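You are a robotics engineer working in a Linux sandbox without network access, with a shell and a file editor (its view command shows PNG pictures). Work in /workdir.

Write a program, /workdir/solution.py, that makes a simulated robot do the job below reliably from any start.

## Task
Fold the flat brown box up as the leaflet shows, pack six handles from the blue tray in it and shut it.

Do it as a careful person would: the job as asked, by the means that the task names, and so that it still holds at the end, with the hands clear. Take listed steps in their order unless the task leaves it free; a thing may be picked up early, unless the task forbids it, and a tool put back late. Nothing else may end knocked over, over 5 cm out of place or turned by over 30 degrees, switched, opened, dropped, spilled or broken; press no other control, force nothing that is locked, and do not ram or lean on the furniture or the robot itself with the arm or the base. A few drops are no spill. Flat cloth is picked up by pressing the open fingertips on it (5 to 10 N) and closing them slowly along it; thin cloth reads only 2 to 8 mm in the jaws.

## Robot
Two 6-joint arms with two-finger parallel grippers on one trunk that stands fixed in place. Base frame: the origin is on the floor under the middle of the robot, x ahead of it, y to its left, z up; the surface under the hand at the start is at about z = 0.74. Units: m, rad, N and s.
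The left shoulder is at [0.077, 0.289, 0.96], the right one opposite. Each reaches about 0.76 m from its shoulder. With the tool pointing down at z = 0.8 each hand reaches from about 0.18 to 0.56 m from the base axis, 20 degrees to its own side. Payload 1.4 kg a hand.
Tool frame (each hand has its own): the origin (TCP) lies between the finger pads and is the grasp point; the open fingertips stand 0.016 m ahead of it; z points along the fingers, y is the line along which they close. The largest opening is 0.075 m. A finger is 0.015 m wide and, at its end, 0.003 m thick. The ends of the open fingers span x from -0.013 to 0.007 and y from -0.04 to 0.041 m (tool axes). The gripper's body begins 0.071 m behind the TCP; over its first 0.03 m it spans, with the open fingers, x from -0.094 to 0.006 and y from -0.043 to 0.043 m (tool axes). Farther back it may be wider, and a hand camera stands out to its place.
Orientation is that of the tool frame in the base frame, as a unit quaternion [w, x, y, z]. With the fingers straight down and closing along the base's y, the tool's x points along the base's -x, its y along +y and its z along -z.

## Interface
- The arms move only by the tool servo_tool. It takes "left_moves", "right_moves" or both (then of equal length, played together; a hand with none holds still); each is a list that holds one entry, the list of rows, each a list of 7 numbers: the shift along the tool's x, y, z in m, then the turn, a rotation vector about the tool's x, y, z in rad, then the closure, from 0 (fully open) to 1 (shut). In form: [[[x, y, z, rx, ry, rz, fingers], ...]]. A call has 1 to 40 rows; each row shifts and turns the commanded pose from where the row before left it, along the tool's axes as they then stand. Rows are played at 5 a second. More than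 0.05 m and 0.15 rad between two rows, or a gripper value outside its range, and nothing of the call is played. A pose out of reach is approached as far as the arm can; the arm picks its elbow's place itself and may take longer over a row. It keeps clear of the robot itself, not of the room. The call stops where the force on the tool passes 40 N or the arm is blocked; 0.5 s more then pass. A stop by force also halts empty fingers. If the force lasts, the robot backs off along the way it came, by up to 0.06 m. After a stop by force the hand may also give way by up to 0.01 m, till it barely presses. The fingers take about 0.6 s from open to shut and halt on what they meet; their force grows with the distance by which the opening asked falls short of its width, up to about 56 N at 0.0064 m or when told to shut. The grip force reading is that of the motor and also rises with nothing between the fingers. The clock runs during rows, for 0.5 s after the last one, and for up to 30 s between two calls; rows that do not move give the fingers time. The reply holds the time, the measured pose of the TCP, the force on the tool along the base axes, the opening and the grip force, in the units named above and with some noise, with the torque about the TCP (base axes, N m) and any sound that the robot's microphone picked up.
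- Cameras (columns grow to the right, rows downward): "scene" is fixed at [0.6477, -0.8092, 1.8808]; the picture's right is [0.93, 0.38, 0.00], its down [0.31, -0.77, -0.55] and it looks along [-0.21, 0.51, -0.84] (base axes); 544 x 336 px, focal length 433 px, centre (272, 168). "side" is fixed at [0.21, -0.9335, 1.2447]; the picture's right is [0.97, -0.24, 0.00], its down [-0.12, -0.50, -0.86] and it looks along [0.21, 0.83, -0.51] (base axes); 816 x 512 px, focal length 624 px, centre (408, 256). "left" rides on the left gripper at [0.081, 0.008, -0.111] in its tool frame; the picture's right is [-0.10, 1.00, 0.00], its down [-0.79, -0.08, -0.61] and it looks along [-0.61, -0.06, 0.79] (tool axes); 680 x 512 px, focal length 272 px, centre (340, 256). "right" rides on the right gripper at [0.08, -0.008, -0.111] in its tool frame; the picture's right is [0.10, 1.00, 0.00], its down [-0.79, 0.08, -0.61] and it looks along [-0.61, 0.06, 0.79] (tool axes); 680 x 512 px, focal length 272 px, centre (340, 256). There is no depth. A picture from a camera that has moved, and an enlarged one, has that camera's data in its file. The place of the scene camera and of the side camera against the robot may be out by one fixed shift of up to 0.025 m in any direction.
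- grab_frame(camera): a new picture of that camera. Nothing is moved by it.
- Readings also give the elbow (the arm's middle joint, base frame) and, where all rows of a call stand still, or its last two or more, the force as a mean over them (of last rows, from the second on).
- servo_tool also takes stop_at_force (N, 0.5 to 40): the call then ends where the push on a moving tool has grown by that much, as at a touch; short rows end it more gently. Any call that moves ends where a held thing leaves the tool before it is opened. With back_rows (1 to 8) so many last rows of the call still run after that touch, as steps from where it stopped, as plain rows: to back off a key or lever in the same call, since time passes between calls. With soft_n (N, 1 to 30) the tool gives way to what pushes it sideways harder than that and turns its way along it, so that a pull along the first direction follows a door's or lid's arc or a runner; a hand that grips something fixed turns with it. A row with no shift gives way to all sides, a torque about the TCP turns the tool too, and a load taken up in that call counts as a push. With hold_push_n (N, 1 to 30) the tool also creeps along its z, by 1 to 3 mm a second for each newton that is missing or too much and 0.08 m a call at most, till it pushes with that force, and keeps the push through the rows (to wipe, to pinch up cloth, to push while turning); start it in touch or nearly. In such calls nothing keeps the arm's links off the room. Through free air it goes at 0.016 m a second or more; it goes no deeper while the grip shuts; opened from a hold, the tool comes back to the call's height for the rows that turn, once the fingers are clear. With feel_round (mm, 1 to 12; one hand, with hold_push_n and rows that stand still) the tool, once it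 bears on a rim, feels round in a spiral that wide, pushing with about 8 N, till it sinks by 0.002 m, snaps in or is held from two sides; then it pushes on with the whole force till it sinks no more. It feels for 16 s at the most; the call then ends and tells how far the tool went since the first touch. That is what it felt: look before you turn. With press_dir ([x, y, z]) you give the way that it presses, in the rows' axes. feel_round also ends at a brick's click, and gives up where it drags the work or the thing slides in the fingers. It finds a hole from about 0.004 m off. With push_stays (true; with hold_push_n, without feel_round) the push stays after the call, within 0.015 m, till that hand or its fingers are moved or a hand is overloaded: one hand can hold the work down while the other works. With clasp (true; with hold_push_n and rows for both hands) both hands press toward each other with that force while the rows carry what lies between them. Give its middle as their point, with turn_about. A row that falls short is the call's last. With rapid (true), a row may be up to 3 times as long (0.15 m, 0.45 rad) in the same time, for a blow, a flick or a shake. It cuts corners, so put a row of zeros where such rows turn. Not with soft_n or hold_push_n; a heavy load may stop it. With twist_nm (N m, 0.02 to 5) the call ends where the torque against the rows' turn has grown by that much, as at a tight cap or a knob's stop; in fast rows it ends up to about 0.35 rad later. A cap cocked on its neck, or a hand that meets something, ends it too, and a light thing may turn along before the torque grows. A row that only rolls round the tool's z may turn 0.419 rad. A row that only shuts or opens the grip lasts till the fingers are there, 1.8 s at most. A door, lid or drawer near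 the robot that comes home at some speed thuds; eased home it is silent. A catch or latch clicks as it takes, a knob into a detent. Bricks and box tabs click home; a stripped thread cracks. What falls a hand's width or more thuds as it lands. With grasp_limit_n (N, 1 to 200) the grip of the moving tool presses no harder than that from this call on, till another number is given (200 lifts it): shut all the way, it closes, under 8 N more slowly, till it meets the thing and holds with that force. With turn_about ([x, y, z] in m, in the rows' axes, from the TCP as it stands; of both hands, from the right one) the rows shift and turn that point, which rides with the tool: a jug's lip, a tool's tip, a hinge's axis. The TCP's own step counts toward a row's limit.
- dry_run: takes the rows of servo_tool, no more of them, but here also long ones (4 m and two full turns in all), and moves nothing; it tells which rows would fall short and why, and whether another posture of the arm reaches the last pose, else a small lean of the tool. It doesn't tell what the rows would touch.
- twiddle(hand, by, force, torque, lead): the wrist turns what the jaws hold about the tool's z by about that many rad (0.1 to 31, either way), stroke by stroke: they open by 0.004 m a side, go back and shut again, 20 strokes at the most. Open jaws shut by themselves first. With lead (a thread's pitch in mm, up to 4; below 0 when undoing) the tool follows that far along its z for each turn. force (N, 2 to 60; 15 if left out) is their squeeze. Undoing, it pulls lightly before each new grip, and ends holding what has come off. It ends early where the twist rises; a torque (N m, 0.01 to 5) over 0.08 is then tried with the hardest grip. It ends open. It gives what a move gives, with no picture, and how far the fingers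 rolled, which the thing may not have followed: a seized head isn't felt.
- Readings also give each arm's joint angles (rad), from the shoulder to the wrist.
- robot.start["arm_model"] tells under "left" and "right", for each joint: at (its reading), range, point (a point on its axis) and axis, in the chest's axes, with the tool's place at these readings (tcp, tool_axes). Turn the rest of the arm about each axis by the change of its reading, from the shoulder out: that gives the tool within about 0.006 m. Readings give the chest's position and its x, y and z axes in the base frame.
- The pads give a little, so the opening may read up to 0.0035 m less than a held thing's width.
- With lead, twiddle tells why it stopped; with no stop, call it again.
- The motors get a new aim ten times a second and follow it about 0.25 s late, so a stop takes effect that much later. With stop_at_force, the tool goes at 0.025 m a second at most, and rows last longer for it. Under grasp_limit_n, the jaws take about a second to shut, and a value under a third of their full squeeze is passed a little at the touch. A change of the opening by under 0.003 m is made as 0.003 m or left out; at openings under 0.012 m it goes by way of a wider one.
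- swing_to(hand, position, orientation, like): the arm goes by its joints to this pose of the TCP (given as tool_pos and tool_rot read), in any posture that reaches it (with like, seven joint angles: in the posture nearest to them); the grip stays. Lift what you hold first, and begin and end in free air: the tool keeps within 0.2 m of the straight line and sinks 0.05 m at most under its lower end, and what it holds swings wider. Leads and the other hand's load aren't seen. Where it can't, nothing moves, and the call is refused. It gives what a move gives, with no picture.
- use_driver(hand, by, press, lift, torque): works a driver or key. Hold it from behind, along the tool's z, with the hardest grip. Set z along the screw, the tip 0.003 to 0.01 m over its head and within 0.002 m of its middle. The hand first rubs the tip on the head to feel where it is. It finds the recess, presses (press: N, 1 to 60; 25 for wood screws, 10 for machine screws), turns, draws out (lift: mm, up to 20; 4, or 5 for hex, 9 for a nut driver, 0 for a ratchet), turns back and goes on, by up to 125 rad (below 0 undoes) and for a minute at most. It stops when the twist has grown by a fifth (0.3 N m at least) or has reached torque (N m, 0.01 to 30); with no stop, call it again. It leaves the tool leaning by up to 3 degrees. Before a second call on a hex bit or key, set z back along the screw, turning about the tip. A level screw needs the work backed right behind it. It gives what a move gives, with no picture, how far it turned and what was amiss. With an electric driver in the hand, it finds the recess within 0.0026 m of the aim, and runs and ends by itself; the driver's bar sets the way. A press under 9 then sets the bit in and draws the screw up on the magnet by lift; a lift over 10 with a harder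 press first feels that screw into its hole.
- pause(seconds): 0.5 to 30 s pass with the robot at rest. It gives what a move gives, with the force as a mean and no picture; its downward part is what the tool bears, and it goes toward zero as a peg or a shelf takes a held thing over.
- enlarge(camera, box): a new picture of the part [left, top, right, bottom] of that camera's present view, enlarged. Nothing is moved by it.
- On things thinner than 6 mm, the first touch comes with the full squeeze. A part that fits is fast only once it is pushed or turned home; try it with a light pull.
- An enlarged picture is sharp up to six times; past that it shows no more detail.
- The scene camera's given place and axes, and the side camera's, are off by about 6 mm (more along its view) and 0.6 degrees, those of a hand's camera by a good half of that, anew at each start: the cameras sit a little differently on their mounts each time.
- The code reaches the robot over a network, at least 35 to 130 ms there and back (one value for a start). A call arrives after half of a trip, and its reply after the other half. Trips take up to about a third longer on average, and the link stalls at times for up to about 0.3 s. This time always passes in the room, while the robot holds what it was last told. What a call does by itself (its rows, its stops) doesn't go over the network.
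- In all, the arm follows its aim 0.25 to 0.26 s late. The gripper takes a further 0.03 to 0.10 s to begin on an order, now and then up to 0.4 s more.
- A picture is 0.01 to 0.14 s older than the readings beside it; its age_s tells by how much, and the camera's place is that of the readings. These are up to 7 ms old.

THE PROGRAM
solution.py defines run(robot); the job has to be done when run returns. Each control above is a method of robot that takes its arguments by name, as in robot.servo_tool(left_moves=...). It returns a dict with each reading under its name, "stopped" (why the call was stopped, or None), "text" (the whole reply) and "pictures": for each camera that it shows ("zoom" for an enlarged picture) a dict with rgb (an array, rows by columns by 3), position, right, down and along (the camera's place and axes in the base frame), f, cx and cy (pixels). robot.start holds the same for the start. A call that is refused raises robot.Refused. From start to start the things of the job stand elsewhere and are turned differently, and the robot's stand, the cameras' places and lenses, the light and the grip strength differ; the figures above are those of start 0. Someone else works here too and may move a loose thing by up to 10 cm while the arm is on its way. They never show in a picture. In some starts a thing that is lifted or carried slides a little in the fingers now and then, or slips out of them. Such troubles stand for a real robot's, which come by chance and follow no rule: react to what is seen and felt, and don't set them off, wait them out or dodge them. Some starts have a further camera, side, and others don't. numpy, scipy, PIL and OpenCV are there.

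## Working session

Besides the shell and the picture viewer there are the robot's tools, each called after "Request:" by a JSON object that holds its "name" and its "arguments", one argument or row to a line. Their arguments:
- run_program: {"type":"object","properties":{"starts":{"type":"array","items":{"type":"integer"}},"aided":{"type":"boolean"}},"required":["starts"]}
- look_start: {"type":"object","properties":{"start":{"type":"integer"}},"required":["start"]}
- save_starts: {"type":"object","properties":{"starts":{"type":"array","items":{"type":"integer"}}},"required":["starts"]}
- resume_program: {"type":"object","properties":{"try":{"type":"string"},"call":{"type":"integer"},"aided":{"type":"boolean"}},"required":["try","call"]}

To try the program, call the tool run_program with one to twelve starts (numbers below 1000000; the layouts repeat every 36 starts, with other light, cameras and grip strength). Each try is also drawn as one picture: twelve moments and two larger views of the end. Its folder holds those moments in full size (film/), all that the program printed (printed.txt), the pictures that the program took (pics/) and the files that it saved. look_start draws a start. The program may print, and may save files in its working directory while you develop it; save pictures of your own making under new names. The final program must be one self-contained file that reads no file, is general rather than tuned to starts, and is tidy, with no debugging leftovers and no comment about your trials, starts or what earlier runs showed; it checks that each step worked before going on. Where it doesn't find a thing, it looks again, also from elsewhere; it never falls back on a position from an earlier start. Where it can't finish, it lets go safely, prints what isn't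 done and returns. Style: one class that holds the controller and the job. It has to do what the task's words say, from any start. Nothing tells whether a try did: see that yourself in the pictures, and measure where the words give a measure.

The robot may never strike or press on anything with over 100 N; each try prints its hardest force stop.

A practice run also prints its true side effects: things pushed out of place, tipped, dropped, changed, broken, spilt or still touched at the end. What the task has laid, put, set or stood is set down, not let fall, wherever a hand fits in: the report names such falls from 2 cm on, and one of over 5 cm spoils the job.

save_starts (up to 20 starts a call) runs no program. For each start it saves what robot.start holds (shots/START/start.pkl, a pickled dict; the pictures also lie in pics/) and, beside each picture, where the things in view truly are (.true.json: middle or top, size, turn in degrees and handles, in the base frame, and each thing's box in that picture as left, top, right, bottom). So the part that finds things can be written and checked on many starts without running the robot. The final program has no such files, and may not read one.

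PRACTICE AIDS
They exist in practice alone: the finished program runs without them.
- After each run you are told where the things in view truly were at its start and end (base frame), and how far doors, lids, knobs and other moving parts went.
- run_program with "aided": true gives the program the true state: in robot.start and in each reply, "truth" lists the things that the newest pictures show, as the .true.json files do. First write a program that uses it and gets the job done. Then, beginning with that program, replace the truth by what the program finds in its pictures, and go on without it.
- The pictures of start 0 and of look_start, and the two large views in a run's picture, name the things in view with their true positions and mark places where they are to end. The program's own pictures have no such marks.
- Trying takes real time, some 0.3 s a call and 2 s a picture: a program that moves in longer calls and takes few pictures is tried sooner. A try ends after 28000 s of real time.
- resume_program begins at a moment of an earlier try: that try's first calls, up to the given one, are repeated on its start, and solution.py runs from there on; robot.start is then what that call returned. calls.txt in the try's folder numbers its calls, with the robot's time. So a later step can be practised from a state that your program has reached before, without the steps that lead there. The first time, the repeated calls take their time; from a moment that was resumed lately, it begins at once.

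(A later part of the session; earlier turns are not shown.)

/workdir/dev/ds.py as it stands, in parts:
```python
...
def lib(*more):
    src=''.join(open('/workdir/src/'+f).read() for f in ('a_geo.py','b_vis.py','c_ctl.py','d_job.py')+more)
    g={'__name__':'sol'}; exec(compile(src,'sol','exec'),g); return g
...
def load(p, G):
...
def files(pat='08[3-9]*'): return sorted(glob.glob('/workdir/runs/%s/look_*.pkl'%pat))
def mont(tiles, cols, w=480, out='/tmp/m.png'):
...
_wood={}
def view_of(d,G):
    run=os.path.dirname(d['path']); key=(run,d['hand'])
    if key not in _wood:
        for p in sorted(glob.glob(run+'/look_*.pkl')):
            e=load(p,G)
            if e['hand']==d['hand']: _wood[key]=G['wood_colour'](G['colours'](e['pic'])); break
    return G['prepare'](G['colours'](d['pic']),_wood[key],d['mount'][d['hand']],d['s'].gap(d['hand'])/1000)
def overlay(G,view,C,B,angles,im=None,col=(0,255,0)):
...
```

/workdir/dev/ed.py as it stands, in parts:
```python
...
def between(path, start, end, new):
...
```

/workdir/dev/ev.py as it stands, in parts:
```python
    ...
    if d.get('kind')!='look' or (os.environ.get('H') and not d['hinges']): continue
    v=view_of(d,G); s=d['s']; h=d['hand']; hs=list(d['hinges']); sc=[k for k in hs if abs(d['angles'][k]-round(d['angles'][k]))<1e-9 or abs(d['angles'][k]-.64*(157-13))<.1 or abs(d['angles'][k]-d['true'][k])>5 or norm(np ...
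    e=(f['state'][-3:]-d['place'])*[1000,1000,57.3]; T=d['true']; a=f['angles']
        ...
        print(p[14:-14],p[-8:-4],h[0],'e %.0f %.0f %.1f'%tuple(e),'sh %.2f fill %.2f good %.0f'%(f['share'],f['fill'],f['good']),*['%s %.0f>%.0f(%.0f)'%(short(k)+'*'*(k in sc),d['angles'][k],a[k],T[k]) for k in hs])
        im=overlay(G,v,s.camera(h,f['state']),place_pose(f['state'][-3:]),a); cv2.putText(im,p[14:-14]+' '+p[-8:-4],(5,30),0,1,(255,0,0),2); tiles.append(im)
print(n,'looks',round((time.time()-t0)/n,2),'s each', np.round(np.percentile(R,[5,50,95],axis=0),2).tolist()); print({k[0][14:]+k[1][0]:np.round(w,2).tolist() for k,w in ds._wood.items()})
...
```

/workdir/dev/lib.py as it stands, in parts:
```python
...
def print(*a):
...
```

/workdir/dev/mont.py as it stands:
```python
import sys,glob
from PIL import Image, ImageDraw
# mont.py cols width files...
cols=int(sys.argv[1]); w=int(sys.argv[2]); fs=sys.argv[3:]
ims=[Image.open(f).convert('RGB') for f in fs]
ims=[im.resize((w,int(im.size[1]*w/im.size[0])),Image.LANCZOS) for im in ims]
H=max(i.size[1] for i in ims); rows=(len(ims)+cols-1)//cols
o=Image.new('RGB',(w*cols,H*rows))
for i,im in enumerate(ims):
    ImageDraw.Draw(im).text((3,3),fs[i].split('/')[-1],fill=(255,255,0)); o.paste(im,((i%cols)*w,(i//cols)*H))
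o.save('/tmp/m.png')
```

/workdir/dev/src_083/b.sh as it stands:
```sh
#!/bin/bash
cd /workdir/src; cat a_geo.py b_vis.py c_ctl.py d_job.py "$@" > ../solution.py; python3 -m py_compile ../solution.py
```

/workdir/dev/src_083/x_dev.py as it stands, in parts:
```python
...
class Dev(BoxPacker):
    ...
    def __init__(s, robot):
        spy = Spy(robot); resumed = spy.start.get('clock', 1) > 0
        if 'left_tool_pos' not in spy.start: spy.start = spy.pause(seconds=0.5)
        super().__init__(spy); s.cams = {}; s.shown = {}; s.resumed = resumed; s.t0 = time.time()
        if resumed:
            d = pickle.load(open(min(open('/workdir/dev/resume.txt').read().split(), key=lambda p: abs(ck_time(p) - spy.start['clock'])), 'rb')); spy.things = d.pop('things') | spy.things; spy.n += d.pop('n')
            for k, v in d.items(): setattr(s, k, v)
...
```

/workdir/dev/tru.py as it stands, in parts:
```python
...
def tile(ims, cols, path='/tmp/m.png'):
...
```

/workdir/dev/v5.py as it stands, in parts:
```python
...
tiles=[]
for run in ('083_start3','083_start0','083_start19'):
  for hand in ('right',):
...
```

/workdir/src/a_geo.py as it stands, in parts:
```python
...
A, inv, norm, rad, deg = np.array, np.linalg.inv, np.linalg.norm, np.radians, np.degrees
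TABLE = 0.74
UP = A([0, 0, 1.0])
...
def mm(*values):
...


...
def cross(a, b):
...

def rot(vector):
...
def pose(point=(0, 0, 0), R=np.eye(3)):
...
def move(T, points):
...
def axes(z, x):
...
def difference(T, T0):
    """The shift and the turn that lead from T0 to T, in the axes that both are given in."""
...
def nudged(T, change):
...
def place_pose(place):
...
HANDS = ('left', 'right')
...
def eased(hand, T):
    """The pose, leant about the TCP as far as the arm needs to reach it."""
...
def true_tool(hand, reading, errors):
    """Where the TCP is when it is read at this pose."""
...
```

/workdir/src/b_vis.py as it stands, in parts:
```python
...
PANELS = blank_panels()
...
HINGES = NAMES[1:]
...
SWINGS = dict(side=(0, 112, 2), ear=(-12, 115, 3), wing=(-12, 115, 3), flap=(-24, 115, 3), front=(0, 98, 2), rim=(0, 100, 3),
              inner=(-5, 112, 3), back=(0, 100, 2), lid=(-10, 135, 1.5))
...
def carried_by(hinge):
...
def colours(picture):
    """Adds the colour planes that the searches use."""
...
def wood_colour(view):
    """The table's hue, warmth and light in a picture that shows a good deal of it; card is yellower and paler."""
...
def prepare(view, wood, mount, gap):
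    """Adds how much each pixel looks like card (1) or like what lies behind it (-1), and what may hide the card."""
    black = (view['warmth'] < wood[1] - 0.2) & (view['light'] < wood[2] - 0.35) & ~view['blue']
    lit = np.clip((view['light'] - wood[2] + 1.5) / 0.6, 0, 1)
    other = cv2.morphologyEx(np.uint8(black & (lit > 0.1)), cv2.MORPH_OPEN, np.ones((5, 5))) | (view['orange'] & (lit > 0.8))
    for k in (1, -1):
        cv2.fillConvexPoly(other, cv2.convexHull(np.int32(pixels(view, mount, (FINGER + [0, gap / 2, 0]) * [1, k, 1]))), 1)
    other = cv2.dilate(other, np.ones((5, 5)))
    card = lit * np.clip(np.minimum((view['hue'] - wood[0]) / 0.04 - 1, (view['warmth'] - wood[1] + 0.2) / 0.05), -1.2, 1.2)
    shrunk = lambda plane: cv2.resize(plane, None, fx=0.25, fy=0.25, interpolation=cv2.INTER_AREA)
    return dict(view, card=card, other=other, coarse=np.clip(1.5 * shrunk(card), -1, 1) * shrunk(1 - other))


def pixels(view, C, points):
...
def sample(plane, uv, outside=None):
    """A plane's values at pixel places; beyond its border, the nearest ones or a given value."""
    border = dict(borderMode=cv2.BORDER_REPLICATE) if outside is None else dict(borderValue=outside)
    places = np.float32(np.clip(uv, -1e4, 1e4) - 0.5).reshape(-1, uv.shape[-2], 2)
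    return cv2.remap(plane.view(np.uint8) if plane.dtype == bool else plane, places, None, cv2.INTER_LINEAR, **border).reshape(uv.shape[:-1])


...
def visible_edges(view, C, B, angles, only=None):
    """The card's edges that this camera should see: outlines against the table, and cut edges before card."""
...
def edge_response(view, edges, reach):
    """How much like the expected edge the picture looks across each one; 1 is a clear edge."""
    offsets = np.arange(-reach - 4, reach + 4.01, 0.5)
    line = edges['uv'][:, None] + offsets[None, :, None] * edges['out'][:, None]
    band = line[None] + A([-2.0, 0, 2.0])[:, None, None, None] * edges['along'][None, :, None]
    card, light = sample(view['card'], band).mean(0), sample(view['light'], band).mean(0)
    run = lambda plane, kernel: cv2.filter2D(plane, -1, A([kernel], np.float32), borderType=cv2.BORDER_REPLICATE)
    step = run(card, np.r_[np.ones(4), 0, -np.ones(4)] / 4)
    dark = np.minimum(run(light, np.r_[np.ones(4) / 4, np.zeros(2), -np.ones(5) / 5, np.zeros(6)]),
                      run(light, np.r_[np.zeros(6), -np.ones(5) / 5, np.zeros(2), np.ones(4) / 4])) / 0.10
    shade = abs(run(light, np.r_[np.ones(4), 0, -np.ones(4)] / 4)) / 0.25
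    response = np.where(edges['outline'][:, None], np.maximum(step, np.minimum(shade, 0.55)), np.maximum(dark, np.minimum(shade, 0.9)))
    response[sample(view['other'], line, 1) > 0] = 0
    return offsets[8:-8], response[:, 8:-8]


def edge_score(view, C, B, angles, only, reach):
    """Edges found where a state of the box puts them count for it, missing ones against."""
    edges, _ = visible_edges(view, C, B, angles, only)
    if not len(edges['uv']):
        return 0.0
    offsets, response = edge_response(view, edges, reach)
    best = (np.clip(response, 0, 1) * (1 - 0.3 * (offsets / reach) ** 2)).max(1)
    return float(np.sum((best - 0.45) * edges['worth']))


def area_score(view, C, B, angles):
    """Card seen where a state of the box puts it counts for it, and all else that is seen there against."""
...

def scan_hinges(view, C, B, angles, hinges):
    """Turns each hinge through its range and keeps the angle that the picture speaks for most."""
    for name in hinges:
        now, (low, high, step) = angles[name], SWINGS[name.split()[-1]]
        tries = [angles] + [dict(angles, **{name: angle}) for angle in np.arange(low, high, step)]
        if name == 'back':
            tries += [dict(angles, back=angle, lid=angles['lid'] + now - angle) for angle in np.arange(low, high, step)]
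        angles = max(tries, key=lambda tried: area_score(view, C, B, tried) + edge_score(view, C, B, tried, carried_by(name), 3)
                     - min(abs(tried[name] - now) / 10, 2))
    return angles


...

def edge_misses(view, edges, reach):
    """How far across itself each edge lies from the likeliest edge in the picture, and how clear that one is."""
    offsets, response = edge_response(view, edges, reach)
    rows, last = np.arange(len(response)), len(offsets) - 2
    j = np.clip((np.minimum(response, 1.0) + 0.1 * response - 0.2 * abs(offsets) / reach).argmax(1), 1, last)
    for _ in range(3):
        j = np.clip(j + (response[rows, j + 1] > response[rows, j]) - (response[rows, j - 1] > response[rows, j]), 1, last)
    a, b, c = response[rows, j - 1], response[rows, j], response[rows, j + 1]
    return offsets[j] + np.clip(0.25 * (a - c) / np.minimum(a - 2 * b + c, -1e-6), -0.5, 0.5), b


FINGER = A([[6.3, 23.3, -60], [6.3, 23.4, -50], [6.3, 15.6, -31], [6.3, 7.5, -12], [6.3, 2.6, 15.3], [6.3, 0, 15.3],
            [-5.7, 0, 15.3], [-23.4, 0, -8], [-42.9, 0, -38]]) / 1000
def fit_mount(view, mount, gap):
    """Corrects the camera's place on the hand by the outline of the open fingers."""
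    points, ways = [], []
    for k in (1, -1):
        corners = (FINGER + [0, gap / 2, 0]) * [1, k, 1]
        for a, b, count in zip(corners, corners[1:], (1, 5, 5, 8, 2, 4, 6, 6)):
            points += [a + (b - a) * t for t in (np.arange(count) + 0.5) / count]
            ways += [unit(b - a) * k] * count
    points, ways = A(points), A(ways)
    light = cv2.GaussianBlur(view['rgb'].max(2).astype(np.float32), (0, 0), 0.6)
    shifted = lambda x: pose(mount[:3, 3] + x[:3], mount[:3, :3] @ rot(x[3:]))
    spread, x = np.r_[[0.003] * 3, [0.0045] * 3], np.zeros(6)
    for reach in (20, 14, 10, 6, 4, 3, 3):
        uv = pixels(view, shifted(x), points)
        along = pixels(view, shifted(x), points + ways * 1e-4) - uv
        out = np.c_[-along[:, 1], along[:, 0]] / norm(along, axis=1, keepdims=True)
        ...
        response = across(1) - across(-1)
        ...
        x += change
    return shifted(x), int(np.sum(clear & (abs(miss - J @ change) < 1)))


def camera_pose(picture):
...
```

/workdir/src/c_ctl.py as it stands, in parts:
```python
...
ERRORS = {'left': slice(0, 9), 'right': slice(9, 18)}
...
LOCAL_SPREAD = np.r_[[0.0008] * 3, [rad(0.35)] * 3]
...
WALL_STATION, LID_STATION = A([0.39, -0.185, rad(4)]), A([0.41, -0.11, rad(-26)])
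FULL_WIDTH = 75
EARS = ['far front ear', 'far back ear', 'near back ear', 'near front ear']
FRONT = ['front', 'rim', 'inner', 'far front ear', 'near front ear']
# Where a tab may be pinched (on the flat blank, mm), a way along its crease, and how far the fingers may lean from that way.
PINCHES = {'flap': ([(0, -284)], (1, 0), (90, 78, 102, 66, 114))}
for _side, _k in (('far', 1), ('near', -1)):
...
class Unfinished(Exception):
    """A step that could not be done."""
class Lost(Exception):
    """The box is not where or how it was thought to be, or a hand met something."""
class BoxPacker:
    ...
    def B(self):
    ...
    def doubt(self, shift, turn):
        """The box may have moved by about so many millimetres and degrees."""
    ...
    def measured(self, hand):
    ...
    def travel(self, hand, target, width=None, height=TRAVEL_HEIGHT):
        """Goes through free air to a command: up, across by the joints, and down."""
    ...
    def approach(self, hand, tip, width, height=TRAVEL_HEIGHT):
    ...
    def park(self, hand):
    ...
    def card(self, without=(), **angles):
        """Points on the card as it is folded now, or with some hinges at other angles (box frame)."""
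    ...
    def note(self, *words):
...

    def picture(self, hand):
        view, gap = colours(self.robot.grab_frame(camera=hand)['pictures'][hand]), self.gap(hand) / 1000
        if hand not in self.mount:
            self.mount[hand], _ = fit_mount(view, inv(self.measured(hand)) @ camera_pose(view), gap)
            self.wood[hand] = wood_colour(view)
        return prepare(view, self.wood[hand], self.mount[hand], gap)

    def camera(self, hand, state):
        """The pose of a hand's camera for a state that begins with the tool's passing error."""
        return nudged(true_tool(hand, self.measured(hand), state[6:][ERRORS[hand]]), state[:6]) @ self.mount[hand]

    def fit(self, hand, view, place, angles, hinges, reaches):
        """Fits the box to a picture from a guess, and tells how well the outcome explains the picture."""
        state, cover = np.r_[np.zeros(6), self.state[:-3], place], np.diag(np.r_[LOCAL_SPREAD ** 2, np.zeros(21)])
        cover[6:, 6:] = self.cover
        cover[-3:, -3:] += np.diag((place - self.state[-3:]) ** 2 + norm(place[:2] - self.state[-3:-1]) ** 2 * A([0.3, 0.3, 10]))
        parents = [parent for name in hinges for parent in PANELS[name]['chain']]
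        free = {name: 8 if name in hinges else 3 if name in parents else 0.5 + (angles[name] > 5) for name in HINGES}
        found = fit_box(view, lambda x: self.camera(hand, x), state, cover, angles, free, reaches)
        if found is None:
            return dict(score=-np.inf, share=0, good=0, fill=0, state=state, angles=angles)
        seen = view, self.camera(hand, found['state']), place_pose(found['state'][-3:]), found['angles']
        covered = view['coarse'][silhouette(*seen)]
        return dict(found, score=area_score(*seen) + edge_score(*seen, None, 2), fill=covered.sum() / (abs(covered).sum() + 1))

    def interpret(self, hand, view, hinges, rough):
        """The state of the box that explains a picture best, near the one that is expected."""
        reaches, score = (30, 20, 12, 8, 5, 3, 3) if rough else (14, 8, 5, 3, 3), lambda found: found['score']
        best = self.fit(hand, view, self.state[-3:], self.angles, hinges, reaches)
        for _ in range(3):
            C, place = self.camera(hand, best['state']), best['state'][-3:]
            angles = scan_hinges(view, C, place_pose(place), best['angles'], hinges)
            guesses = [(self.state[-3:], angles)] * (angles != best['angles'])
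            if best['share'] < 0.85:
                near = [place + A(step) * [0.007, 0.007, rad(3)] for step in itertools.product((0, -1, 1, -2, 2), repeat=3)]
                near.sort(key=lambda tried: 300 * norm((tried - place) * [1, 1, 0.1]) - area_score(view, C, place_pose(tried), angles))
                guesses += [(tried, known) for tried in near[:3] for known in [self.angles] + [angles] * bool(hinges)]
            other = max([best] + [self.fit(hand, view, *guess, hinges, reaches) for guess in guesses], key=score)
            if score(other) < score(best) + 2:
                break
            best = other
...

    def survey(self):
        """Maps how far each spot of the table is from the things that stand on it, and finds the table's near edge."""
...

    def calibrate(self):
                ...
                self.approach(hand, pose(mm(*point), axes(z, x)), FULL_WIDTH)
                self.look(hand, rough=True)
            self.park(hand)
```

View /tmp/m.png

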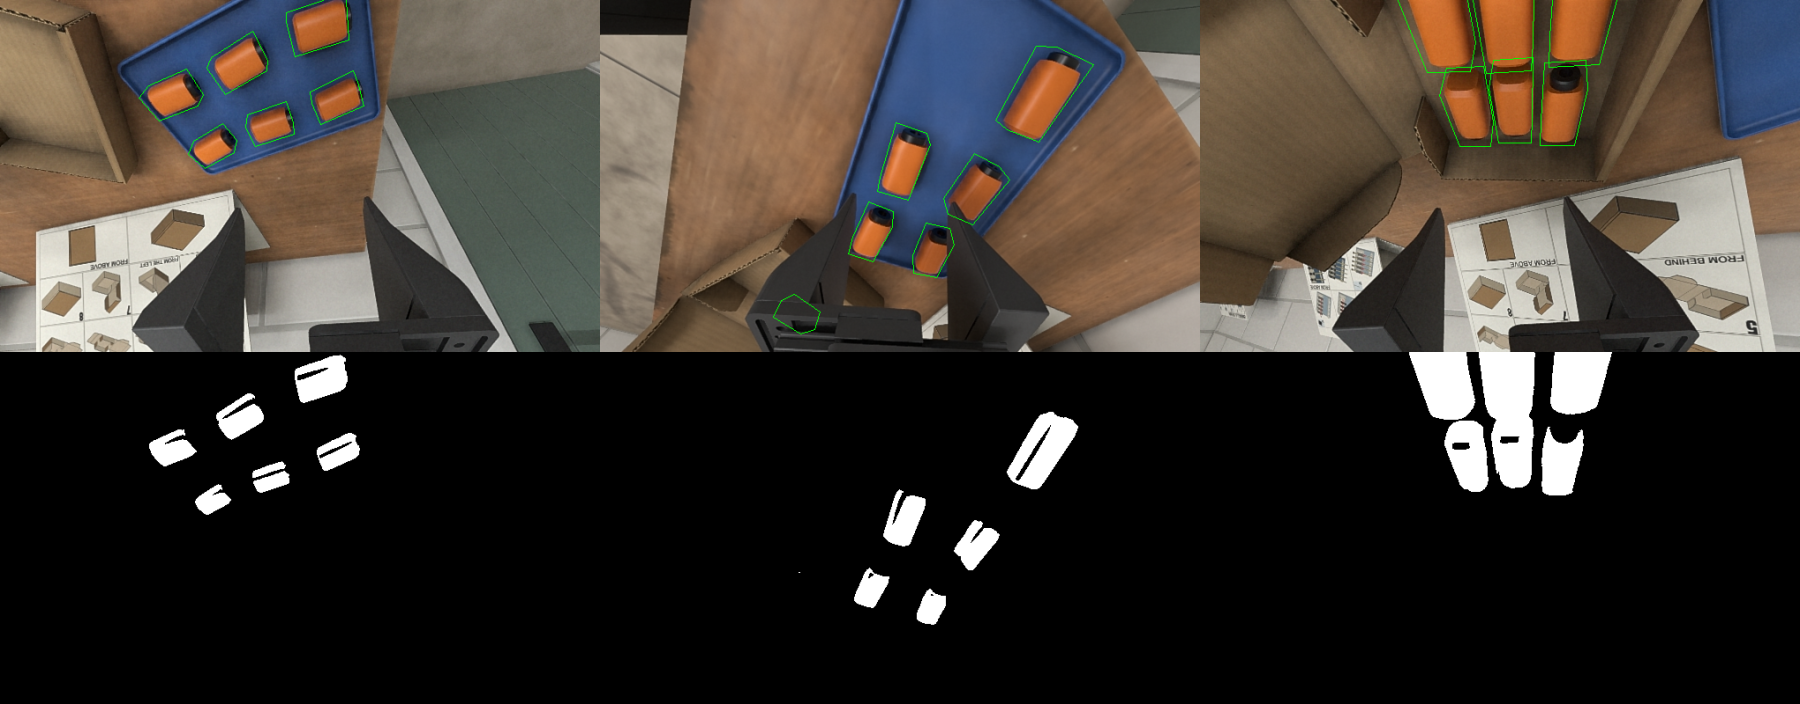

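```bash
cd /workdir; cat > /tmp/p5.py <<'E'
import sys; sys.path.insert(0,'/workdir/dev'); from ed import *
between('b', 'def scan_hinges(', 'def edge_misses(', '''def scan_hinges(shots, B, angles, hinges):
    """Turns each hinge through its range and keeps the angle that the pictures (view and camera) speak for most."""
    for name in hinges:
        now, swing = angles[name], np.arange(*SWINGS[name.split()[-1]])
        tries = [angles] + [dict(angles, **{name: angle}) for angle in swing]
        if name == 'back':
            coarse = [dict(angles, back=back, lid=lid) for back in range(0, 95, 10) for lid in range(0, 135, 10)]
            tries += [dict(angles, back=angle, lid=angles['lid'] + now - angle) for angle in swing]
            tries += sorted(coarse, key=lambda tried: -sum(area_score(*shot, B, tried) for shot in shots))[:5]
        angles = max(tries, key=lambda tried: sum(area_score(*shot, B, tried) + edge_score(*shot, B, tried, carried_by(name), 3)
                                                  for shot in shots) - min(abs(tried[name] - now) / 5, 4))
    return angles


def scan_places(shots, card):
    """The few places on the table at which these points of card fall on most card in the pictures."""
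    places = A(list(itertools.product(np.arange(0.26, 0.66, 0.012), np.arange(-0.48, 0.12, 0.012), [0])), float)
    rated = []
    for turn in rad(np.arange(-66, 67, 6)):
        points = places[:, None] + move(place_pose([0, 0, turn]), card[::len(card) // 160 + 1])
        scores = sum(sample(view['coarse'], pixels(view, C, points) / 4, 0).sum(1) for view, C in shots)
        rated += [(scores[k], places[k] + [0, 0, turn]) for k in np.argsort(-scores)[:30]]
    best = []
    for _, place in sorted(rated, key=lambda entry: -entry[0]):
        if len(best) < 4 and all(norm((place - other) * [1, 1, 0.12]) > 0.028 for other in best):
            best.append(place)
    return best


def fit_box(views, cameras, state, cover, angles, free, reaches):
    """Fits the state and the hinges (free gives their spreads in degrees) to the pictures.

    The state ends with the box's place; cameras gives the cameras' poses for a state.
    """
    count = len(state)
    prior = np.r_[state, rad([angles[name] for name in HINGES])]
    known = np.diag(np.r_[np.zeros(count), rad([free[name] for name in HINGES]) ** -2.0])
    known[:count, :count] = inv(cover)
    x, start = prior.copy(), cameras(state)
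    swings = A([[difference(*pair) / 1e-5 for pair in zip(cameras(state + step), start)] for step in np.eye(count)[:-3] * 1e-5])
    for reach in reaches:
        rows = [edge_rows(view, C, swings[:, k], place_pose(x[count - 3:count]), angles, reach)
                for k, (view, C) in enumerate(zip(views, cameras(x[:count])))]
        J, miss, strength, worth, outline = (np.concatenate(part) for part in zip(*rows))
        trust = (strength > 0.5) * worth * np.where(outline, 1, 0.3) / max(1.5, reach / 2) ** 2
        change = np.zeros(len(x))
        for _ in range(5):
            weight = trust / (1 + ((miss - J @ change) / max(0.8, reach / 4)) ** 2)
            information = J.T @ (J * weight[:, None]) + known
            change = np.linalg.solve(information, J.T @ (weight * miss) + known @ (prior - x))
        x += change
        angles = dict(zip(HINGES, deg(x[count:])))
    good = float(worth @ ((strength > 0.5) & (abs(miss - J @ change) < 1.5)))
    return dict(state=x[:count], cover=inv(information)[:count, :count], angles=angles, good=good, share=good / (worth.sum() + 1))


def edge_rows(view, C, swings, B, angles, reach):
    """For each edge in view: how it moves with the state and the hinges, its miss, its clearness, its worth and its kind."""
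    edges, poses = visible_edges(view, C, B, angles)
    P = edges['point']
    pull = np.stack([np.sum((pixels(view, C, P + e) - edges['uv']) * edges['out'], 1) / 1e-5 for e in np.eye(3) * 1e-5], 1)
    motions = [-swing[:3] - cross(swing[3:], P - C[:3, 3]) for swing in swings]
    motions += [A([1.0, 0, 0]), A([0, 1.0, 0]), cross(UP, P - B[:3, 3])]
    for name, T in zip(HINGES, poses[1:]):
        moved = np.isin(edges['panel'], carried_by(name))
        motions.append(cross(T[:3, :3] @ PANELS[name]['axis'], P - move(T, PANELS[name]['point'])) * moved[:, None])
    J = np.stack([np.sum(pull * motion, 1) for motion in motions], 1)
    return J, *edge_misses(view, edges, reach), edges['worth'], edges['outline']


''')
sub('b', '''    places = np.float32(np.clip(uv, -1e4, 1e4) - 0.5).reshape(-1, uv.shape[-2], 2)
''', '''    if not uv.size:
        return np.zeros(uv.shape[:-1])
    places = np.float32(np.clip(uv, -1e4, 1e4) - 0.5).reshape(-1, uv.shape[-2], 2)
''')
sub('b', '''    offsets = np.arange(-reach - 4, reach + 4.01, 0.5)
''', '''    offsets = np.arange(-reach - 4, reach + 4.01, 0.5)
    if not len(edges['uv']):
        return offsets[8:-8], np.zeros((0, len(offsets) - 16))
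''')
sub('b', '''    if not len(edges['uv']):
        return 0.0
''', '')
sub('b', "    return dict(view, card=card, other=other, coarse=", """    grip = np.clip((view['warmth'] - wood[1] - 0.07) / 0.07, -1, 1) * np.where(view['orange'], lit, lit ** 3)
    return dict(view, card=card, other=other, handle=np.where(hidden > 0, 0, grip), coarse=""")
sub('b', '''    other = cv2.morphologyEx(np.uint8(black & (lit > 0.1)), cv2.MORPH_OPEN, np.ones((5, 5))) | (view['orange'] & (lit > 0.8))
    for k in (1, -1):
        cv2.fillConvexPoly(other,''', '''    hidden = cv2.morphologyEx(np.uint8(black & (lit > 0.1)), cv2.MORPH_OPEN, np.ones((5, 5)))
    for k in (1, -1):
        cv2.fillConvexPoly(hidden,''')
sub('b', "    other = cv2.dilate(other, np.ones((5, 5)))", "    other = cv2.dilate(hidden | (view['orange'] & (lit > 0.8)), np.ones((5, 5)))")
sub('b', 'FINGER = A([[6.3', '''HANDLE_HEIGHT = TABLE + 0.017
HANDLE = A([(x, y * k, z) for along, girth in ((17, 14), (21, 9)) for y in (along,) for k in (1, -1)
            for x, z in girth * A([(np.cos(a), np.sin(a)) for a in rad(np.arange(22.5, 360, 45))]) * 1.1])[:, [1, 0, 2]] / 1000


def find_handles(view, C):
    """The handles in a picture, as x, y, z and heading; each is fitted to the largest orange patch that is left."""
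    def covered(handle):
        outline = cv2.convexHull(np.int32(pixels(view, C, move(pose(handle[:3], rot(UP * handle[3])), HANDLE)) * 8 - 4))
        return cv2.fillConvexPoly(np.zeros((2 * half, 2 * half), np.uint8), outline - 8 * A([u - half, v - half], np.int32), 1, shift=3) > 0

    def climb(handle):
        score = lambda tried: window[covered(tried)].sum()
        for size in (8, 4, 4, 2, 2, 1, 1, 0.5):
            for way in (mm(1, 0, 0, 0), mm(0, 1, 0, 0), A([0, 0, 0, 0.05])):
                handle = max((handle + k * size * way for k in (0, 1, -1)), key=score)
        return score(handle), handle

    half, found = 110, []
    left = cv2.copyMakeBorder(np.float32(view['handle']), *[half] * 4, cv2.BORDER_CONSTANT, value=0)
    for _ in range(14):
        depth = cv2.distanceTransform(cv2.morphologyEx(np.uint8(left > 0.5), cv2.MORPH_CLOSE, np.ones((3, 3))), cv2.DIST_L2, 3)
        v, u = A(np.unravel_index(depth.argmax(), depth.shape)) - half
        if depth.max() < 4:
            break
        window, ray = left[v:v + 2 * half, u:u + 2 * half], C[:3, :3] @ [u - view['cx'], v - view['cy'], view['f']]
        centre = C[:3, 3] + ray * (HANDLE_HEIGHT - C[2, 3]) / min(ray[2], -1)
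        score, handle = max((climb(np.r_[centre, heading]) for heading in rad([-60, -15, 30, 75])), key=lambda tried: tried[0])
        inside = covered(handle)
        if score > 0.4 * inside.sum() > 80:
            found.append(handle)
        window[cv2.dilate(np.uint8(inside), np.ones((3, 3))) > 0] = 0
        cv2.circle(window, (half, half), int(depth.max()), 0, -1)
    return found


FINGER = A([[6.3''')
between('c', '    def picture(self, hand):', '    def survey(', '''    def picture(self, hand):
        view, gap = colours(self.robot.grab_frame(camera=hand)['pictures'][hand]), self.gap(hand) / 1000
        if hand not in self.mount:
            self.mount[hand] = fit_mount(view, inv(self.measured(hand)) @ camera_pose(view), gap)
            self.wood[hand] = wood_colour(view)
        return dict(prepare(view, self.wood[hand], self.mount[hand], gap), hand=hand, tool=self.measured(hand))

    def cameras(self, views, state=None):
        """The cameras' poses for a state that begins with the tool's passing error in each view."""
        state = np.r_[np.zeros(6 * len(views)), self.state] if state is None else state
        return [nudged(true_tool(view['hand'], view['tool'], state[-21:][ERRORS[view['hand']]]), state[6 * k:6 * k + 6])
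                @ self.mount[view['hand']] for k, view in enumerate(views)]

    def fit(self, views, place, angles, hinges, reaches):
        """Fits the box to pictures from a guess, and tells how well the outcome explains them."""
        state = np.r_[np.zeros(6 * len(views)), self.state[:-3], place]
        cover, jump = np.diag(np.r_[np.tile(LOCAL_SPREAD, len(views)) ** 2, np.zeros(21)]), place - self.state[-3:]
        cover[-21:, -21:] = self.cover
        cover[-3:, -3:] += np.diag(jump ** 2 + norm(jump[:2]) ** 2 * A([0.3, 0.3, 10]))
        parents = [parent for name in hinges for parent in PANELS[name]['chain']]
        free = {name: 8 if name in hinges else 3 if name in parents else 0.5 + (angles[name] > 5) for name in HINGES}
        found = fit_box(views, lambda x: self.cameras(views, x), state, cover, angles, free, reaches)
        shots, box = list(zip(views, self.cameras(views, found['state']))), (place_pose(found['state'][-3:]), found['angles'])
        return dict(found, shots=shots, score=sum(area_score(*shot, *box) + edge_score(*shot, *box, None, 2) for shot in shots))

    def interpret(self, views, places, hinges, reaches):
        """The state of the box that explains the pictures best, near one of these places and with any angles of these hinges."""
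        score = lambda found: found['score']
        best, start = max(((self.fit(views, place, self.angles, hinges, reaches), place) for place in places), key=lambda pair: score(pair[0]))
        for _ in range(3):
            shots, place = best['shots'], best['state'][-3:]
            angles = scan_hinges(shots, place_pose(place), best['angles'], hinges)
            guesses = [(start, angles)] * (angles != best['angles'])
            if best['share'] < 0.85:
                near = [place + A(step) * [0.007, 0.007, rad(3)] for step in itertools.product((0, -1, 1, -2, 2), repeat=3)]
                near.sort(key=lambda tried: 300 * norm((tried - place) * [1, 1, 0.1])
                          - sum(area_score(*shot, place_pose(tried), angles) for shot in shots))
                guesses += [(tried, known) for tried in near[:3] for known in [self.angles] + [angles] * bool(hinges)]
            other = max([best] + [self.fit(views, *guess, hinges, reaches) for guess in guesses], key=score)
            if score(other) < score(best) + 2:
                break
            best = other
        self.note('seen', None, views, hinges, best)
        return best

    def accept(self, views, found):
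        """Takes over a fit, if enough of the box's edges are where it puts them."""
        if found['share'] < 0.5 or found['good'] < 25:
            raise Lost('the box is not seen as expected')
        self.local.update({view['hand']: found['state'][6 * k:6 * k + 6] for k, view in enumerate(views)})
        self.state, self.cover, self.angles = found['state'][-21:], found['cover'][-21:, -21:], found['angles']

    def look(self, hand, hinges=(), reaches=CLOSE):
        """Corrects the box's place and its hinges' angles by a picture from where the hand is."""
        views, before = [self.picture(hand)], self.state[-3:].copy()
        self.accept(views, self.interpret(views, [before], hinges, reaches))
        if norm((self.state[-3:] - before) * [1, 1, 0.15]) > 0.03 and reaches == CLOSE:
            raise Lost('the box has moved')

    def view_from(self, hand, point, heading, pitch):
        """A picture with the fingertips at a point (box frame, mm), leaning toward a heading."""
        self.park(HANDS[hand == 'left'])
        self.approach(hand, pose(mm(*point), rot(UP * rad(heading)) @ rot([0, -rad(pitch), 0]) @ axes(-UP, [-1, 0, 0])), FULL_WIDTH)
        return self.picture(hand)

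    def inspect(self, hinges, vantages=VANTAGES):
        """Looks for the box from high above with both hands, and from farther off if it is not found."""
        for shift in ((0, 0, 0), (20, -90, 0), (50, 80, 0)):
            views = [self.view_from(hand, np.add(point, shift), *lean) for hand, point, *lean in vantages]
            self.doubt(6, 3)
            places = [self.state[-3:], *scan_places(list(zip(views, self.cameras(views))), self.card())]
            try:
                return self.accept(views, self.interpret(views, places, hinges, ROUGH))
            except Lost:
                hinges = HINGES
        raise Unfinished('the box is not found')

    def overlook(self, hand, x, y, pitch):
        """A picture from high above, and the camera's pose."""
        self.travel(hand, eased(hand, pose([x, y, TABLE + 0.22], rot([0, -rad(pitch), 0]) @ axes(-UP, [-1, 0, 0]))), FULL_WIDTH)
        view = self.picture(hand)
        return view, self.cameras([view])[0]

''')
sub('c', "FULL_WIDTH = 75\n", """FULL_WIDTH = 75
# How far across itself an edge is sought in each round of a fit (pixels), and from where the whole box is seen.
CLOSE, ROUGH = (14, 8, 5, 3, 3), (30, 20, 12, 8, 5, 3, 3)
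VANTAGES = (('right', (-125, -40, 225), 0, 25), ('left', (-60, 170, 205), -60, 25))
""")
sub('b', "    return shifted(x), int(np.sum(clear & (abs(miss - J @ change) < 1)))", "    return shifted(x)")
for f in 'c_ctl.py d_job.py'.split():
    p='/workdir/src/'+f; s=open(p).read().replace('rough=True','reaches=ROUGH'); open(p,'w').write(s)
E
python3 /tmp/p5.py; cd dev; python3 - <<'E'
s=open('ds.py').read()
s=s.replace("return G['prepare'](G['colours'](d['pic']),_wood[key],d['mount'][d['hand']],d['s'].gap(d['hand'])/1000)","return dict(G['prepare'](G['colours'](d['pic']),_wood[key],d['mount'][d['hand']],d['s'].gap(d['hand'])/1000),hand=d['hand'],tool=d['s'].measured(d['hand']))")
open('ds.py','w').write(s)
s=open('ev.py').read()
s=s.replace("s.interpret(h,v,sc,d['rough'])","s.interpret([v],[s.state[-3:]],sc,ROUGH if d['rough'] else CLOSE); f['fill']=1").replace("s.camera(h,f['state'])","f['shots'][0][1]")
open('ev.py','w').write(s)
E
cat > evh.py <<'E'
from ds import *
import time
G=lib(); globals().update({k:v for k,v in G.items() if not k.startswith('__')}); t=[]; R=[]; t0=time.time(); n=0
for p in sum([files(a) for a in sys.argv[1:]],[]):
    d=load(p,G)
    if d.get('kind')!='handles': continue
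    v=view_of(d,G); s=d['s']; C=s.cameras([v])[0]; off=s.state[-3:-1]-d['place'][:2]; H=find_handles(v,C); n+=1
    T=[np.r_[q['centre'][:2]+off,rad(q['yaw']+90)] for q in d['handles']]; out=[]
    for h in H:
        q=min(T,key=lambda q:norm(q[:2]-h[:2])) if T else np.zeros(3); e=(rot(UP*-q[2])[:2,:2]@(h[:2]-q[:2]))*1000; a=deg((h[3]-q[2]+np.pi/2)%np.pi-np.pi/2); R.append([abs(e[0]),e[1],a])
        if abs(e[0])>10 or abs(e[1])>5 or abs(a)>12: out.append('(%.0f %.0f %.0f)'%(*e,a))
    if out or len(H)!=len(T):
        print(p[14:-14],p[-8:-4],len(H),'/',len(T),*out); im=v['rgb'].copy(); im[...,2]=np.where(v['handle']>0.5,255,im[...,2])
        for h in H: cv2.polylines(im,[cv2.convexHull(np.int32(pixels(v,C,move(pose(h[:3],rot(UP*h[3])),HANDLE))))],True,(0,255,0),2)
        cv2.putText(im,p[-8:-4],(5,30),0,1,(255,0,0),2); t.append((not out,im[:400]))
print(n,(time.time()-t0)/n,np.round(np.percentile(R,[5,25,50,75,95],axis=0),1).tolist()); mont([x[1] for x in sorted(t,key=lambda x:x[0])][:12],4,450)
E
python3 evh.py 083_start3 083_start0 083_start19 | sed 's/083_start//' | paste -sd'|'
```

```text
3 0495 0 / 6|3 0501 2 / 6|3 0516 3 / 6|3 0518 5 / 6|3 0534 4 / 6|3 0536 2 / 6|3 0552 4 / 6|3 0555 2 / 6 (10 2 5)|3 0572 4 / 6 (19 2 2)|3 0574 2 / 6|3 0590 5 / 6 (19 3 2)|3 0592 3 / 6 (0 12 -1) (10 -13 4)|3 0611 6 / 6 (11 10 -81) (30 1 1)|0 0515 2 / 6|0 0521 5 / 6|0 0535 4 / 6|0 0538 6 / 6 (3 5 14) (12 3 -5)|0 0554 4 / 6|0 0572 5 / 6|0 0575 4 / 6 (8 -14 69)|0 0595 3 / 6 (-1 12 -86)|0 0613 1 / 6|19 0483 1 / 6|19 0489 6 / 6 (1 -2 13)|19 0506 3 / 6|19 0509 6 / 6 (5 1 20)|19 0527 3 / 6|19 0529 5 / 6 (5 -3 18) (1 -5 4)|19 0547 4 / 6|19 0549 3 / 6|19 0566 5 / 6|19 0568 2 / 6|19 0583 5 / 6|19 0585 1 / 6|41 0.3960990673158227 [[0.4, -3.2, -6.3], [2.1, -1.6, -2.5], [3.4, -0.3, -0.4], [5.6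, 1.0, 1.9], [8.6, 2.8, 4.9]]
```

View /tmp/m.png

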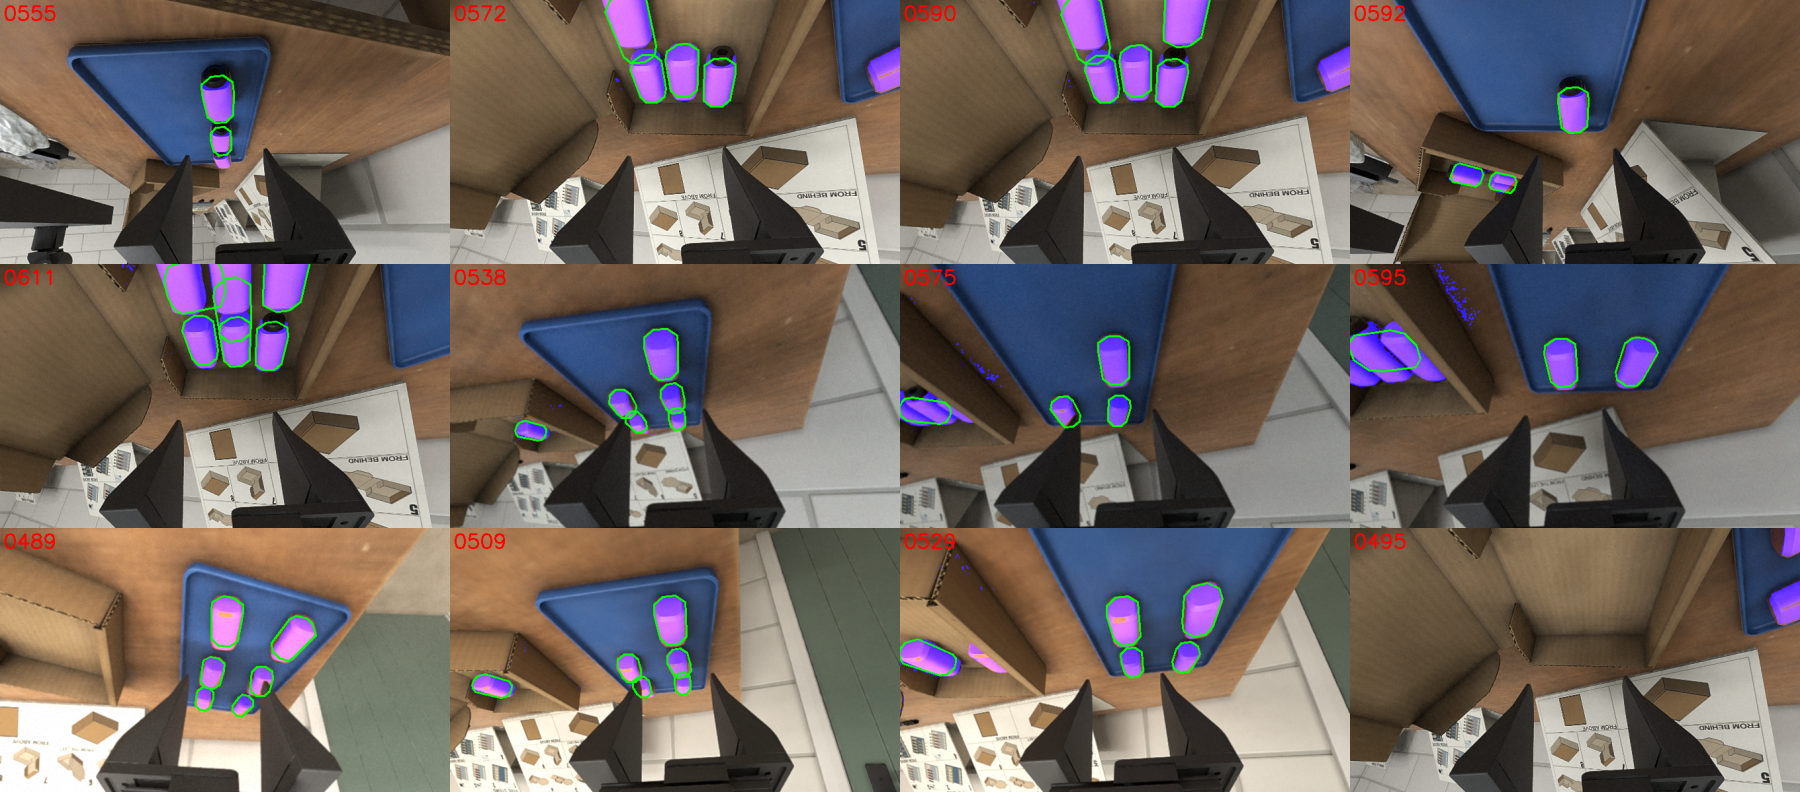

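```bash
cd /workdir; grep -n "" runs/083_start3/log.txt | sed -n '/#611/,/#684/p' | grep -v -E "NOTE.*held|-- ck" | cut -c1-150 | head -50; echo; grep -n "" runs/083_start5/log.txt | sed -n '/#30[0-9]/,/#352/p' | cut -c1-150 | head -30; grep -h -A3 "^hold.*l #" runs/083_start{0,3,19}/log.txt | cut -c1-130
```

```text
79:off     l #302 [-22 60 52|-23 90 52] F 0 -0 -1 gap 30.4 g 0 box 412 -123 -27 t0 front=90 rim=80 inner=99 fs=89 ns=89 ffe=90 nfe=90
80:-- ck 302 real 708
81:   survey  0.23
82:   choose right (0, -1, -12) room 0.39 free 5 apart 105 share 1.00
83:   choose left ('front', 0, 1, -24) room 0.51 free 39 apart 105 share 0.98
84:hold    l #320 [-1 72 21|-1 81 21] F 4 -1 -0 gap 8.8 g 49 
85:st      r #328 [-3 -290 4] F 1 -2 -1  
86:st      r #338 [1 -130 38] F 1 -4 0  
87:st      r #345 [-1 -82 39] F -3 -8 4  
88:off     l #351 [-2 55 72|-2 85 73] F -1 -1 -1 gap 29.6 g 0 box 416 -117 -27 t0 back=13 lid=129
89:-- ck 351 real 828
90:   survey  0.23
91:   choose right (0, -1, -12) room 0.42 free 6 apart 101 share 1.00
92:   choose left ('front', 0, 1, -24) room 0.50 free 1 apart 101 share 0.98
93:   jump [ 12. -75. -23.]
94:   lost  
95:-- ck 369 real 875
96:   survey  0.23
97:   arrange  [ 428. -197.  -52.] [ 410. -110.  -26.]
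98:   choose right ('far side', 0, -1, 0) room 0.37 free 13
99:hold    r #384 [88 1 20|86 1 20] F 3 4 -0 gap 2.0 g 56 
100:off     r #391 carried [ 412. -110.  -27.] [100 -1 69|70 -1 69] F -2 -3 -0 gap 30.0 g 0 box 412 -111 -27 t0 back=1 lid=44
101:   choose right (0, -1, -12) room 0.45 free -0 apart 95 share 1.00
102:   choose left ('front', 0, 1, -12) room 0.14 free 34 apart 95 share 1.00
103:   BAD LOOK 0.3384129310110248
104:hold    l #399 [1 71 23|1 80 23] F 7 -3 0 gap 8.8 g 50 
105:st      r #407 [-3 -288 6] F 0 -1 -0  
106:st      r #417 [-0 -130 38] F -1 0 1  
107:st      r #424 [-1 -84 40] F 1 -9 2  
108:off     l #430 [-1 59 73|-0 89 73] F 0 -0 -1 gap 29.6 g 0 box 416 -106 -27 t0 rim=83 inner=96 back=11 lid=130
hold    l #389 [-0 68 24|-0 77 23] F 5 -2 -1 gap 8.6 g 50 
st      r #397 [-1 -288 4] F -1 -1 0  
st      r #407 [-0 -131 35] F -0 -4 2  
st      r #414 [0 -73 47] F -1 -8 8  
--
hold    l #345 [0 70 22|0 78 21] F 0 0 -1 gap 8.8 g 52 
st      r #353 [-0 -290 4] F 1 -0 -1  
st      r #363 [1 -131 35] F 0 -2 0  
st      r #370 [-1 -73 48] F -0 -7 7  
--
hold    l #356 [-1 69 20|-1 78 20] F -5 2 2 gap 8.8 g 43 
st      r #362 [1 -290 7] F -0 -3 0  
st      r #372 [0 -130 35] F -2 -3 0  
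st      r #379 [-0 -70 49] F 0 -3 3  
```

```bash
cd /workdir; tail -25 runs/083_start0/log.txt | cut -c1-260; ls runs/083_start5/ck* runs/083_start0/ck* runs/083_start3/ck* | sed 's/.*start//; s/.pkl//; s/\/ck_/@/' | sort -t@ -k1,1n -k2,2n | paste -sd' '
```

```text
   choose right (0, -1, 0) room 0.49 free 8 apart 60 share 1.00
   choose left (0, 1, -12) room 0.44 free 31 apart 60 share 1.00
pinned  l #655 [-1 74 49] F 1 0 12  
   NOTE 657 right hand out of reach, approached as far as the arm can: row 1 (row 1: the arm would meet the robot's body; short by 0.017 m and 0.0 rad)
   lost  out of reach
-- ck 667 real 1808
   choose right (0, -1, 0) room 0.49 free 8 apart 61 share 1.00
   choose left (0, 1, -12) room 0.45 free 31 apart 61 share 1.00
pinned  l #674 [-1 74 49] F 1 -1 13  
   NOTE 676 right hand out of reach, approached as far as the arm can: row 1 (row 1: the arm would meet the robot's body; short by 0.017 m and 0.0 rad)
   lost  out of reach
-- ck 686 real 1879
   choose right (0, -1, 0) room 0.49 free 8 apart 60 share 1.00
   choose left (0, 1, -12) room 0.44 free 31 apart 60 share 1.00
pinned  l #694 [-1 73 49] F 2 0 15  
   NOTE 696 right hand out of reach, approached as far as the arm can: row 1 (row 1: the arm would meet the robot's body; short by 0.017 m and 0.0 rad)
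   lost  out of reach
-- ck 706 real 1951
   choose right (0, -1, 0) room 0.49 free 8 apart 61 share 1.00
   choose left (0, 1, -12) room 0.45 free 31 apart 61 share 1.00
pinned  l #712 [-1 75 49] F 1 -1 13  
   NOTE 714 right hand out of reach, approached as far as the arm can: row 1 (row 1: the arm would meet the robot's body; short by 0.015 m and 0.0 rad)
   lost  out of reach
-- ck 724 real 2015
UNFINISHED the lid is not shut
0@22 0@31 0@56 0@86 0@112 0@133 0@155 0@174 0@196 0@229 0@281 0@313 0@359 0@371 0@420 0@431 0@451 0@471 0@491 0@511 0@532 0@551 0@569 0@590 0@608 0@626 0@647 0@667 0@686 0@706 0@724 3@22 3@31 3@56 3@88 3@113 3@132 3@150 3@170 3@192 3@213 3@247 3@299 3@315 3@376 3@383 3@405 3@427 3@447 3@469 3@491 3@513 3@531 3@549 3@569 3@587 3@608 3@643 3@672 3@679 3@683 3@692 3@718 3@749 3@780 3@805 3@829 3@836 3@840 5@22 5@32 5@58 5@89 5@116 5@135 5@158 5@180 5@202 5@235 5@286 5@302 5@351 5@369 5@430 5@448
```

```bash
cd /workdir; ls runs/083_start5/pics | sed -n '55,80p' | paste -sd' '; cd dev; python3 - <<'E'
from ds import *
G=lib()
for n in (351,363,369,393,430):
    try: d=load('/workdir/runs/083_start5/look_%04d.pkl'%n,G)
    except Exception as e: print(n,'-'); continue
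    print(n,d['isfresh']['back'],d['isfresh']['lid'],{k:d['things']['B lid'][k] for k in d['things']['B lid'] if k in('now','pivot')},d['things']['B back wall'].get('now'))
E
```

```text
125_right.json 125_right.png 141_right.json 141_right.png 150_right.json 150_right.png 157_zoom.json 157_zoom.png 164_right.json 164_right.png 172_right.json 172_right.png 173_scene.json 173_scene.png 183_zoom.json 183_zoom.png 189_right.json 189_right.png 197_right.json 197_right.png 207_zoom.json 207_zoom.png 214_right.json 214_right.png 223_right.json 223_right.png
351 False False {'pivot': [0.36, -0.225, 0.752], 'now': 129.1} 13.2
363 True True {'pivot': [0.334, -0.27, 0.741], 'now': 30.4} 1.7
369 False False {'pivot': [0.331, -0.274, 0.742], 'now': 43.6} 1.2
393 True True {'pivot': [0.356, -0.222, 0.743], 'now': 44.1} 1.2
430 False False {'pivot': [0.359, -0.216, 0.751], 'now': 130.3} 11.0
```

```bash
cd /workdir; ls runs/083_start5/pics | grep png | grep -E "^(3[0-9][0-9]|4[23][0-9])" | paste -sd' '; ls runs/083_start5/film | paste -sd' '; python3 dev/mont.py 3 560 $(ls runs/083_start5/pics/35[01]_*.png runs/083_start5/pics/36[23]_*.png runs/083_start5/pics/430_*.png runs/083_start5/pics/429_*.png 2>/dev/null)
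```

```text
300_right.png 305_left.png 344_left.png 347_right.png 349_right.png 351_right.png 353_left.png 357_right.png 359_left.png 394_left.png 395_scene.png 398_right.png 421_left.png 424_right.png 436_right.png 438_right.png
00_0s.png 01_44s.png 02_74s.png 03_115s.png 04_156s.png 05_226s.png 06_283s.png 07_391s.png 08_486s.png 09_652s.png 10_759s.png 11_814s.png
```

View /tmp/m.png

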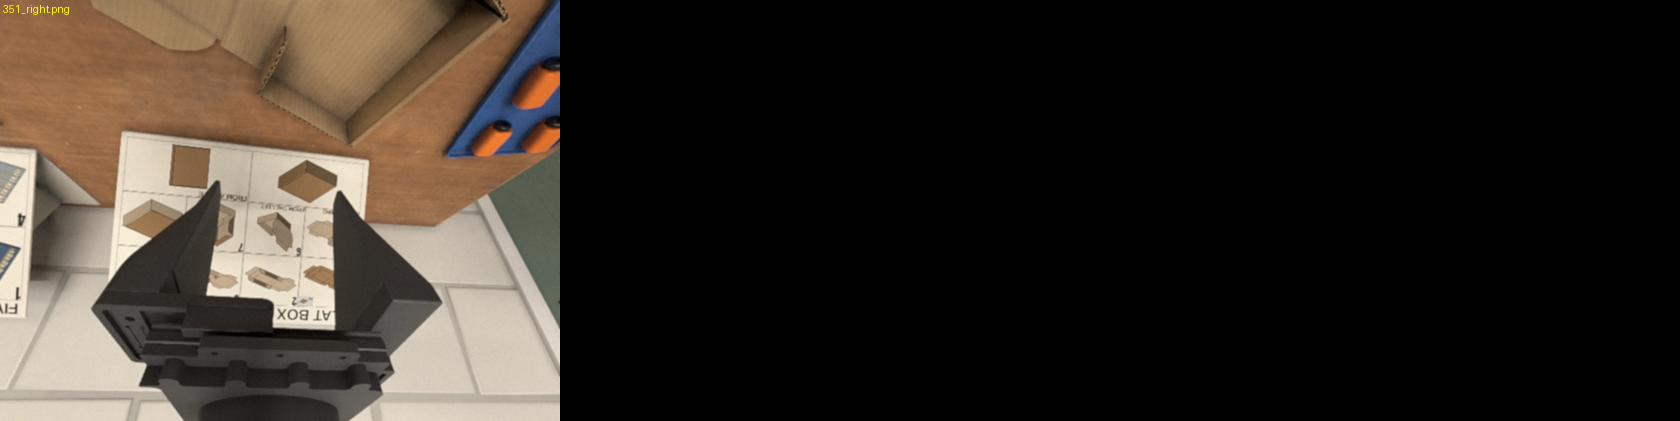

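```bash
cd /workdir; python3 - <<'E'
import cv2,numpy as np
p='runs/083_start5/pics/'; a=cv2.imread(p+'394_left.png')[:400]; b=cv2.resize(cv2.imread(p+'395_scene.png')[90:250,170:400],(575,400),interpolation=cv2.INTER_CUBIC); c=cv2.imread(p+'398_right.png')[:400]
cv2.imwrite('/tmp/m.png',cv2.resize(np.hstack([a,b,c]),None,fx=.8,fy=.8,interpolation=cv2.INTER_AREA))
E
```

```text
(no output)
```

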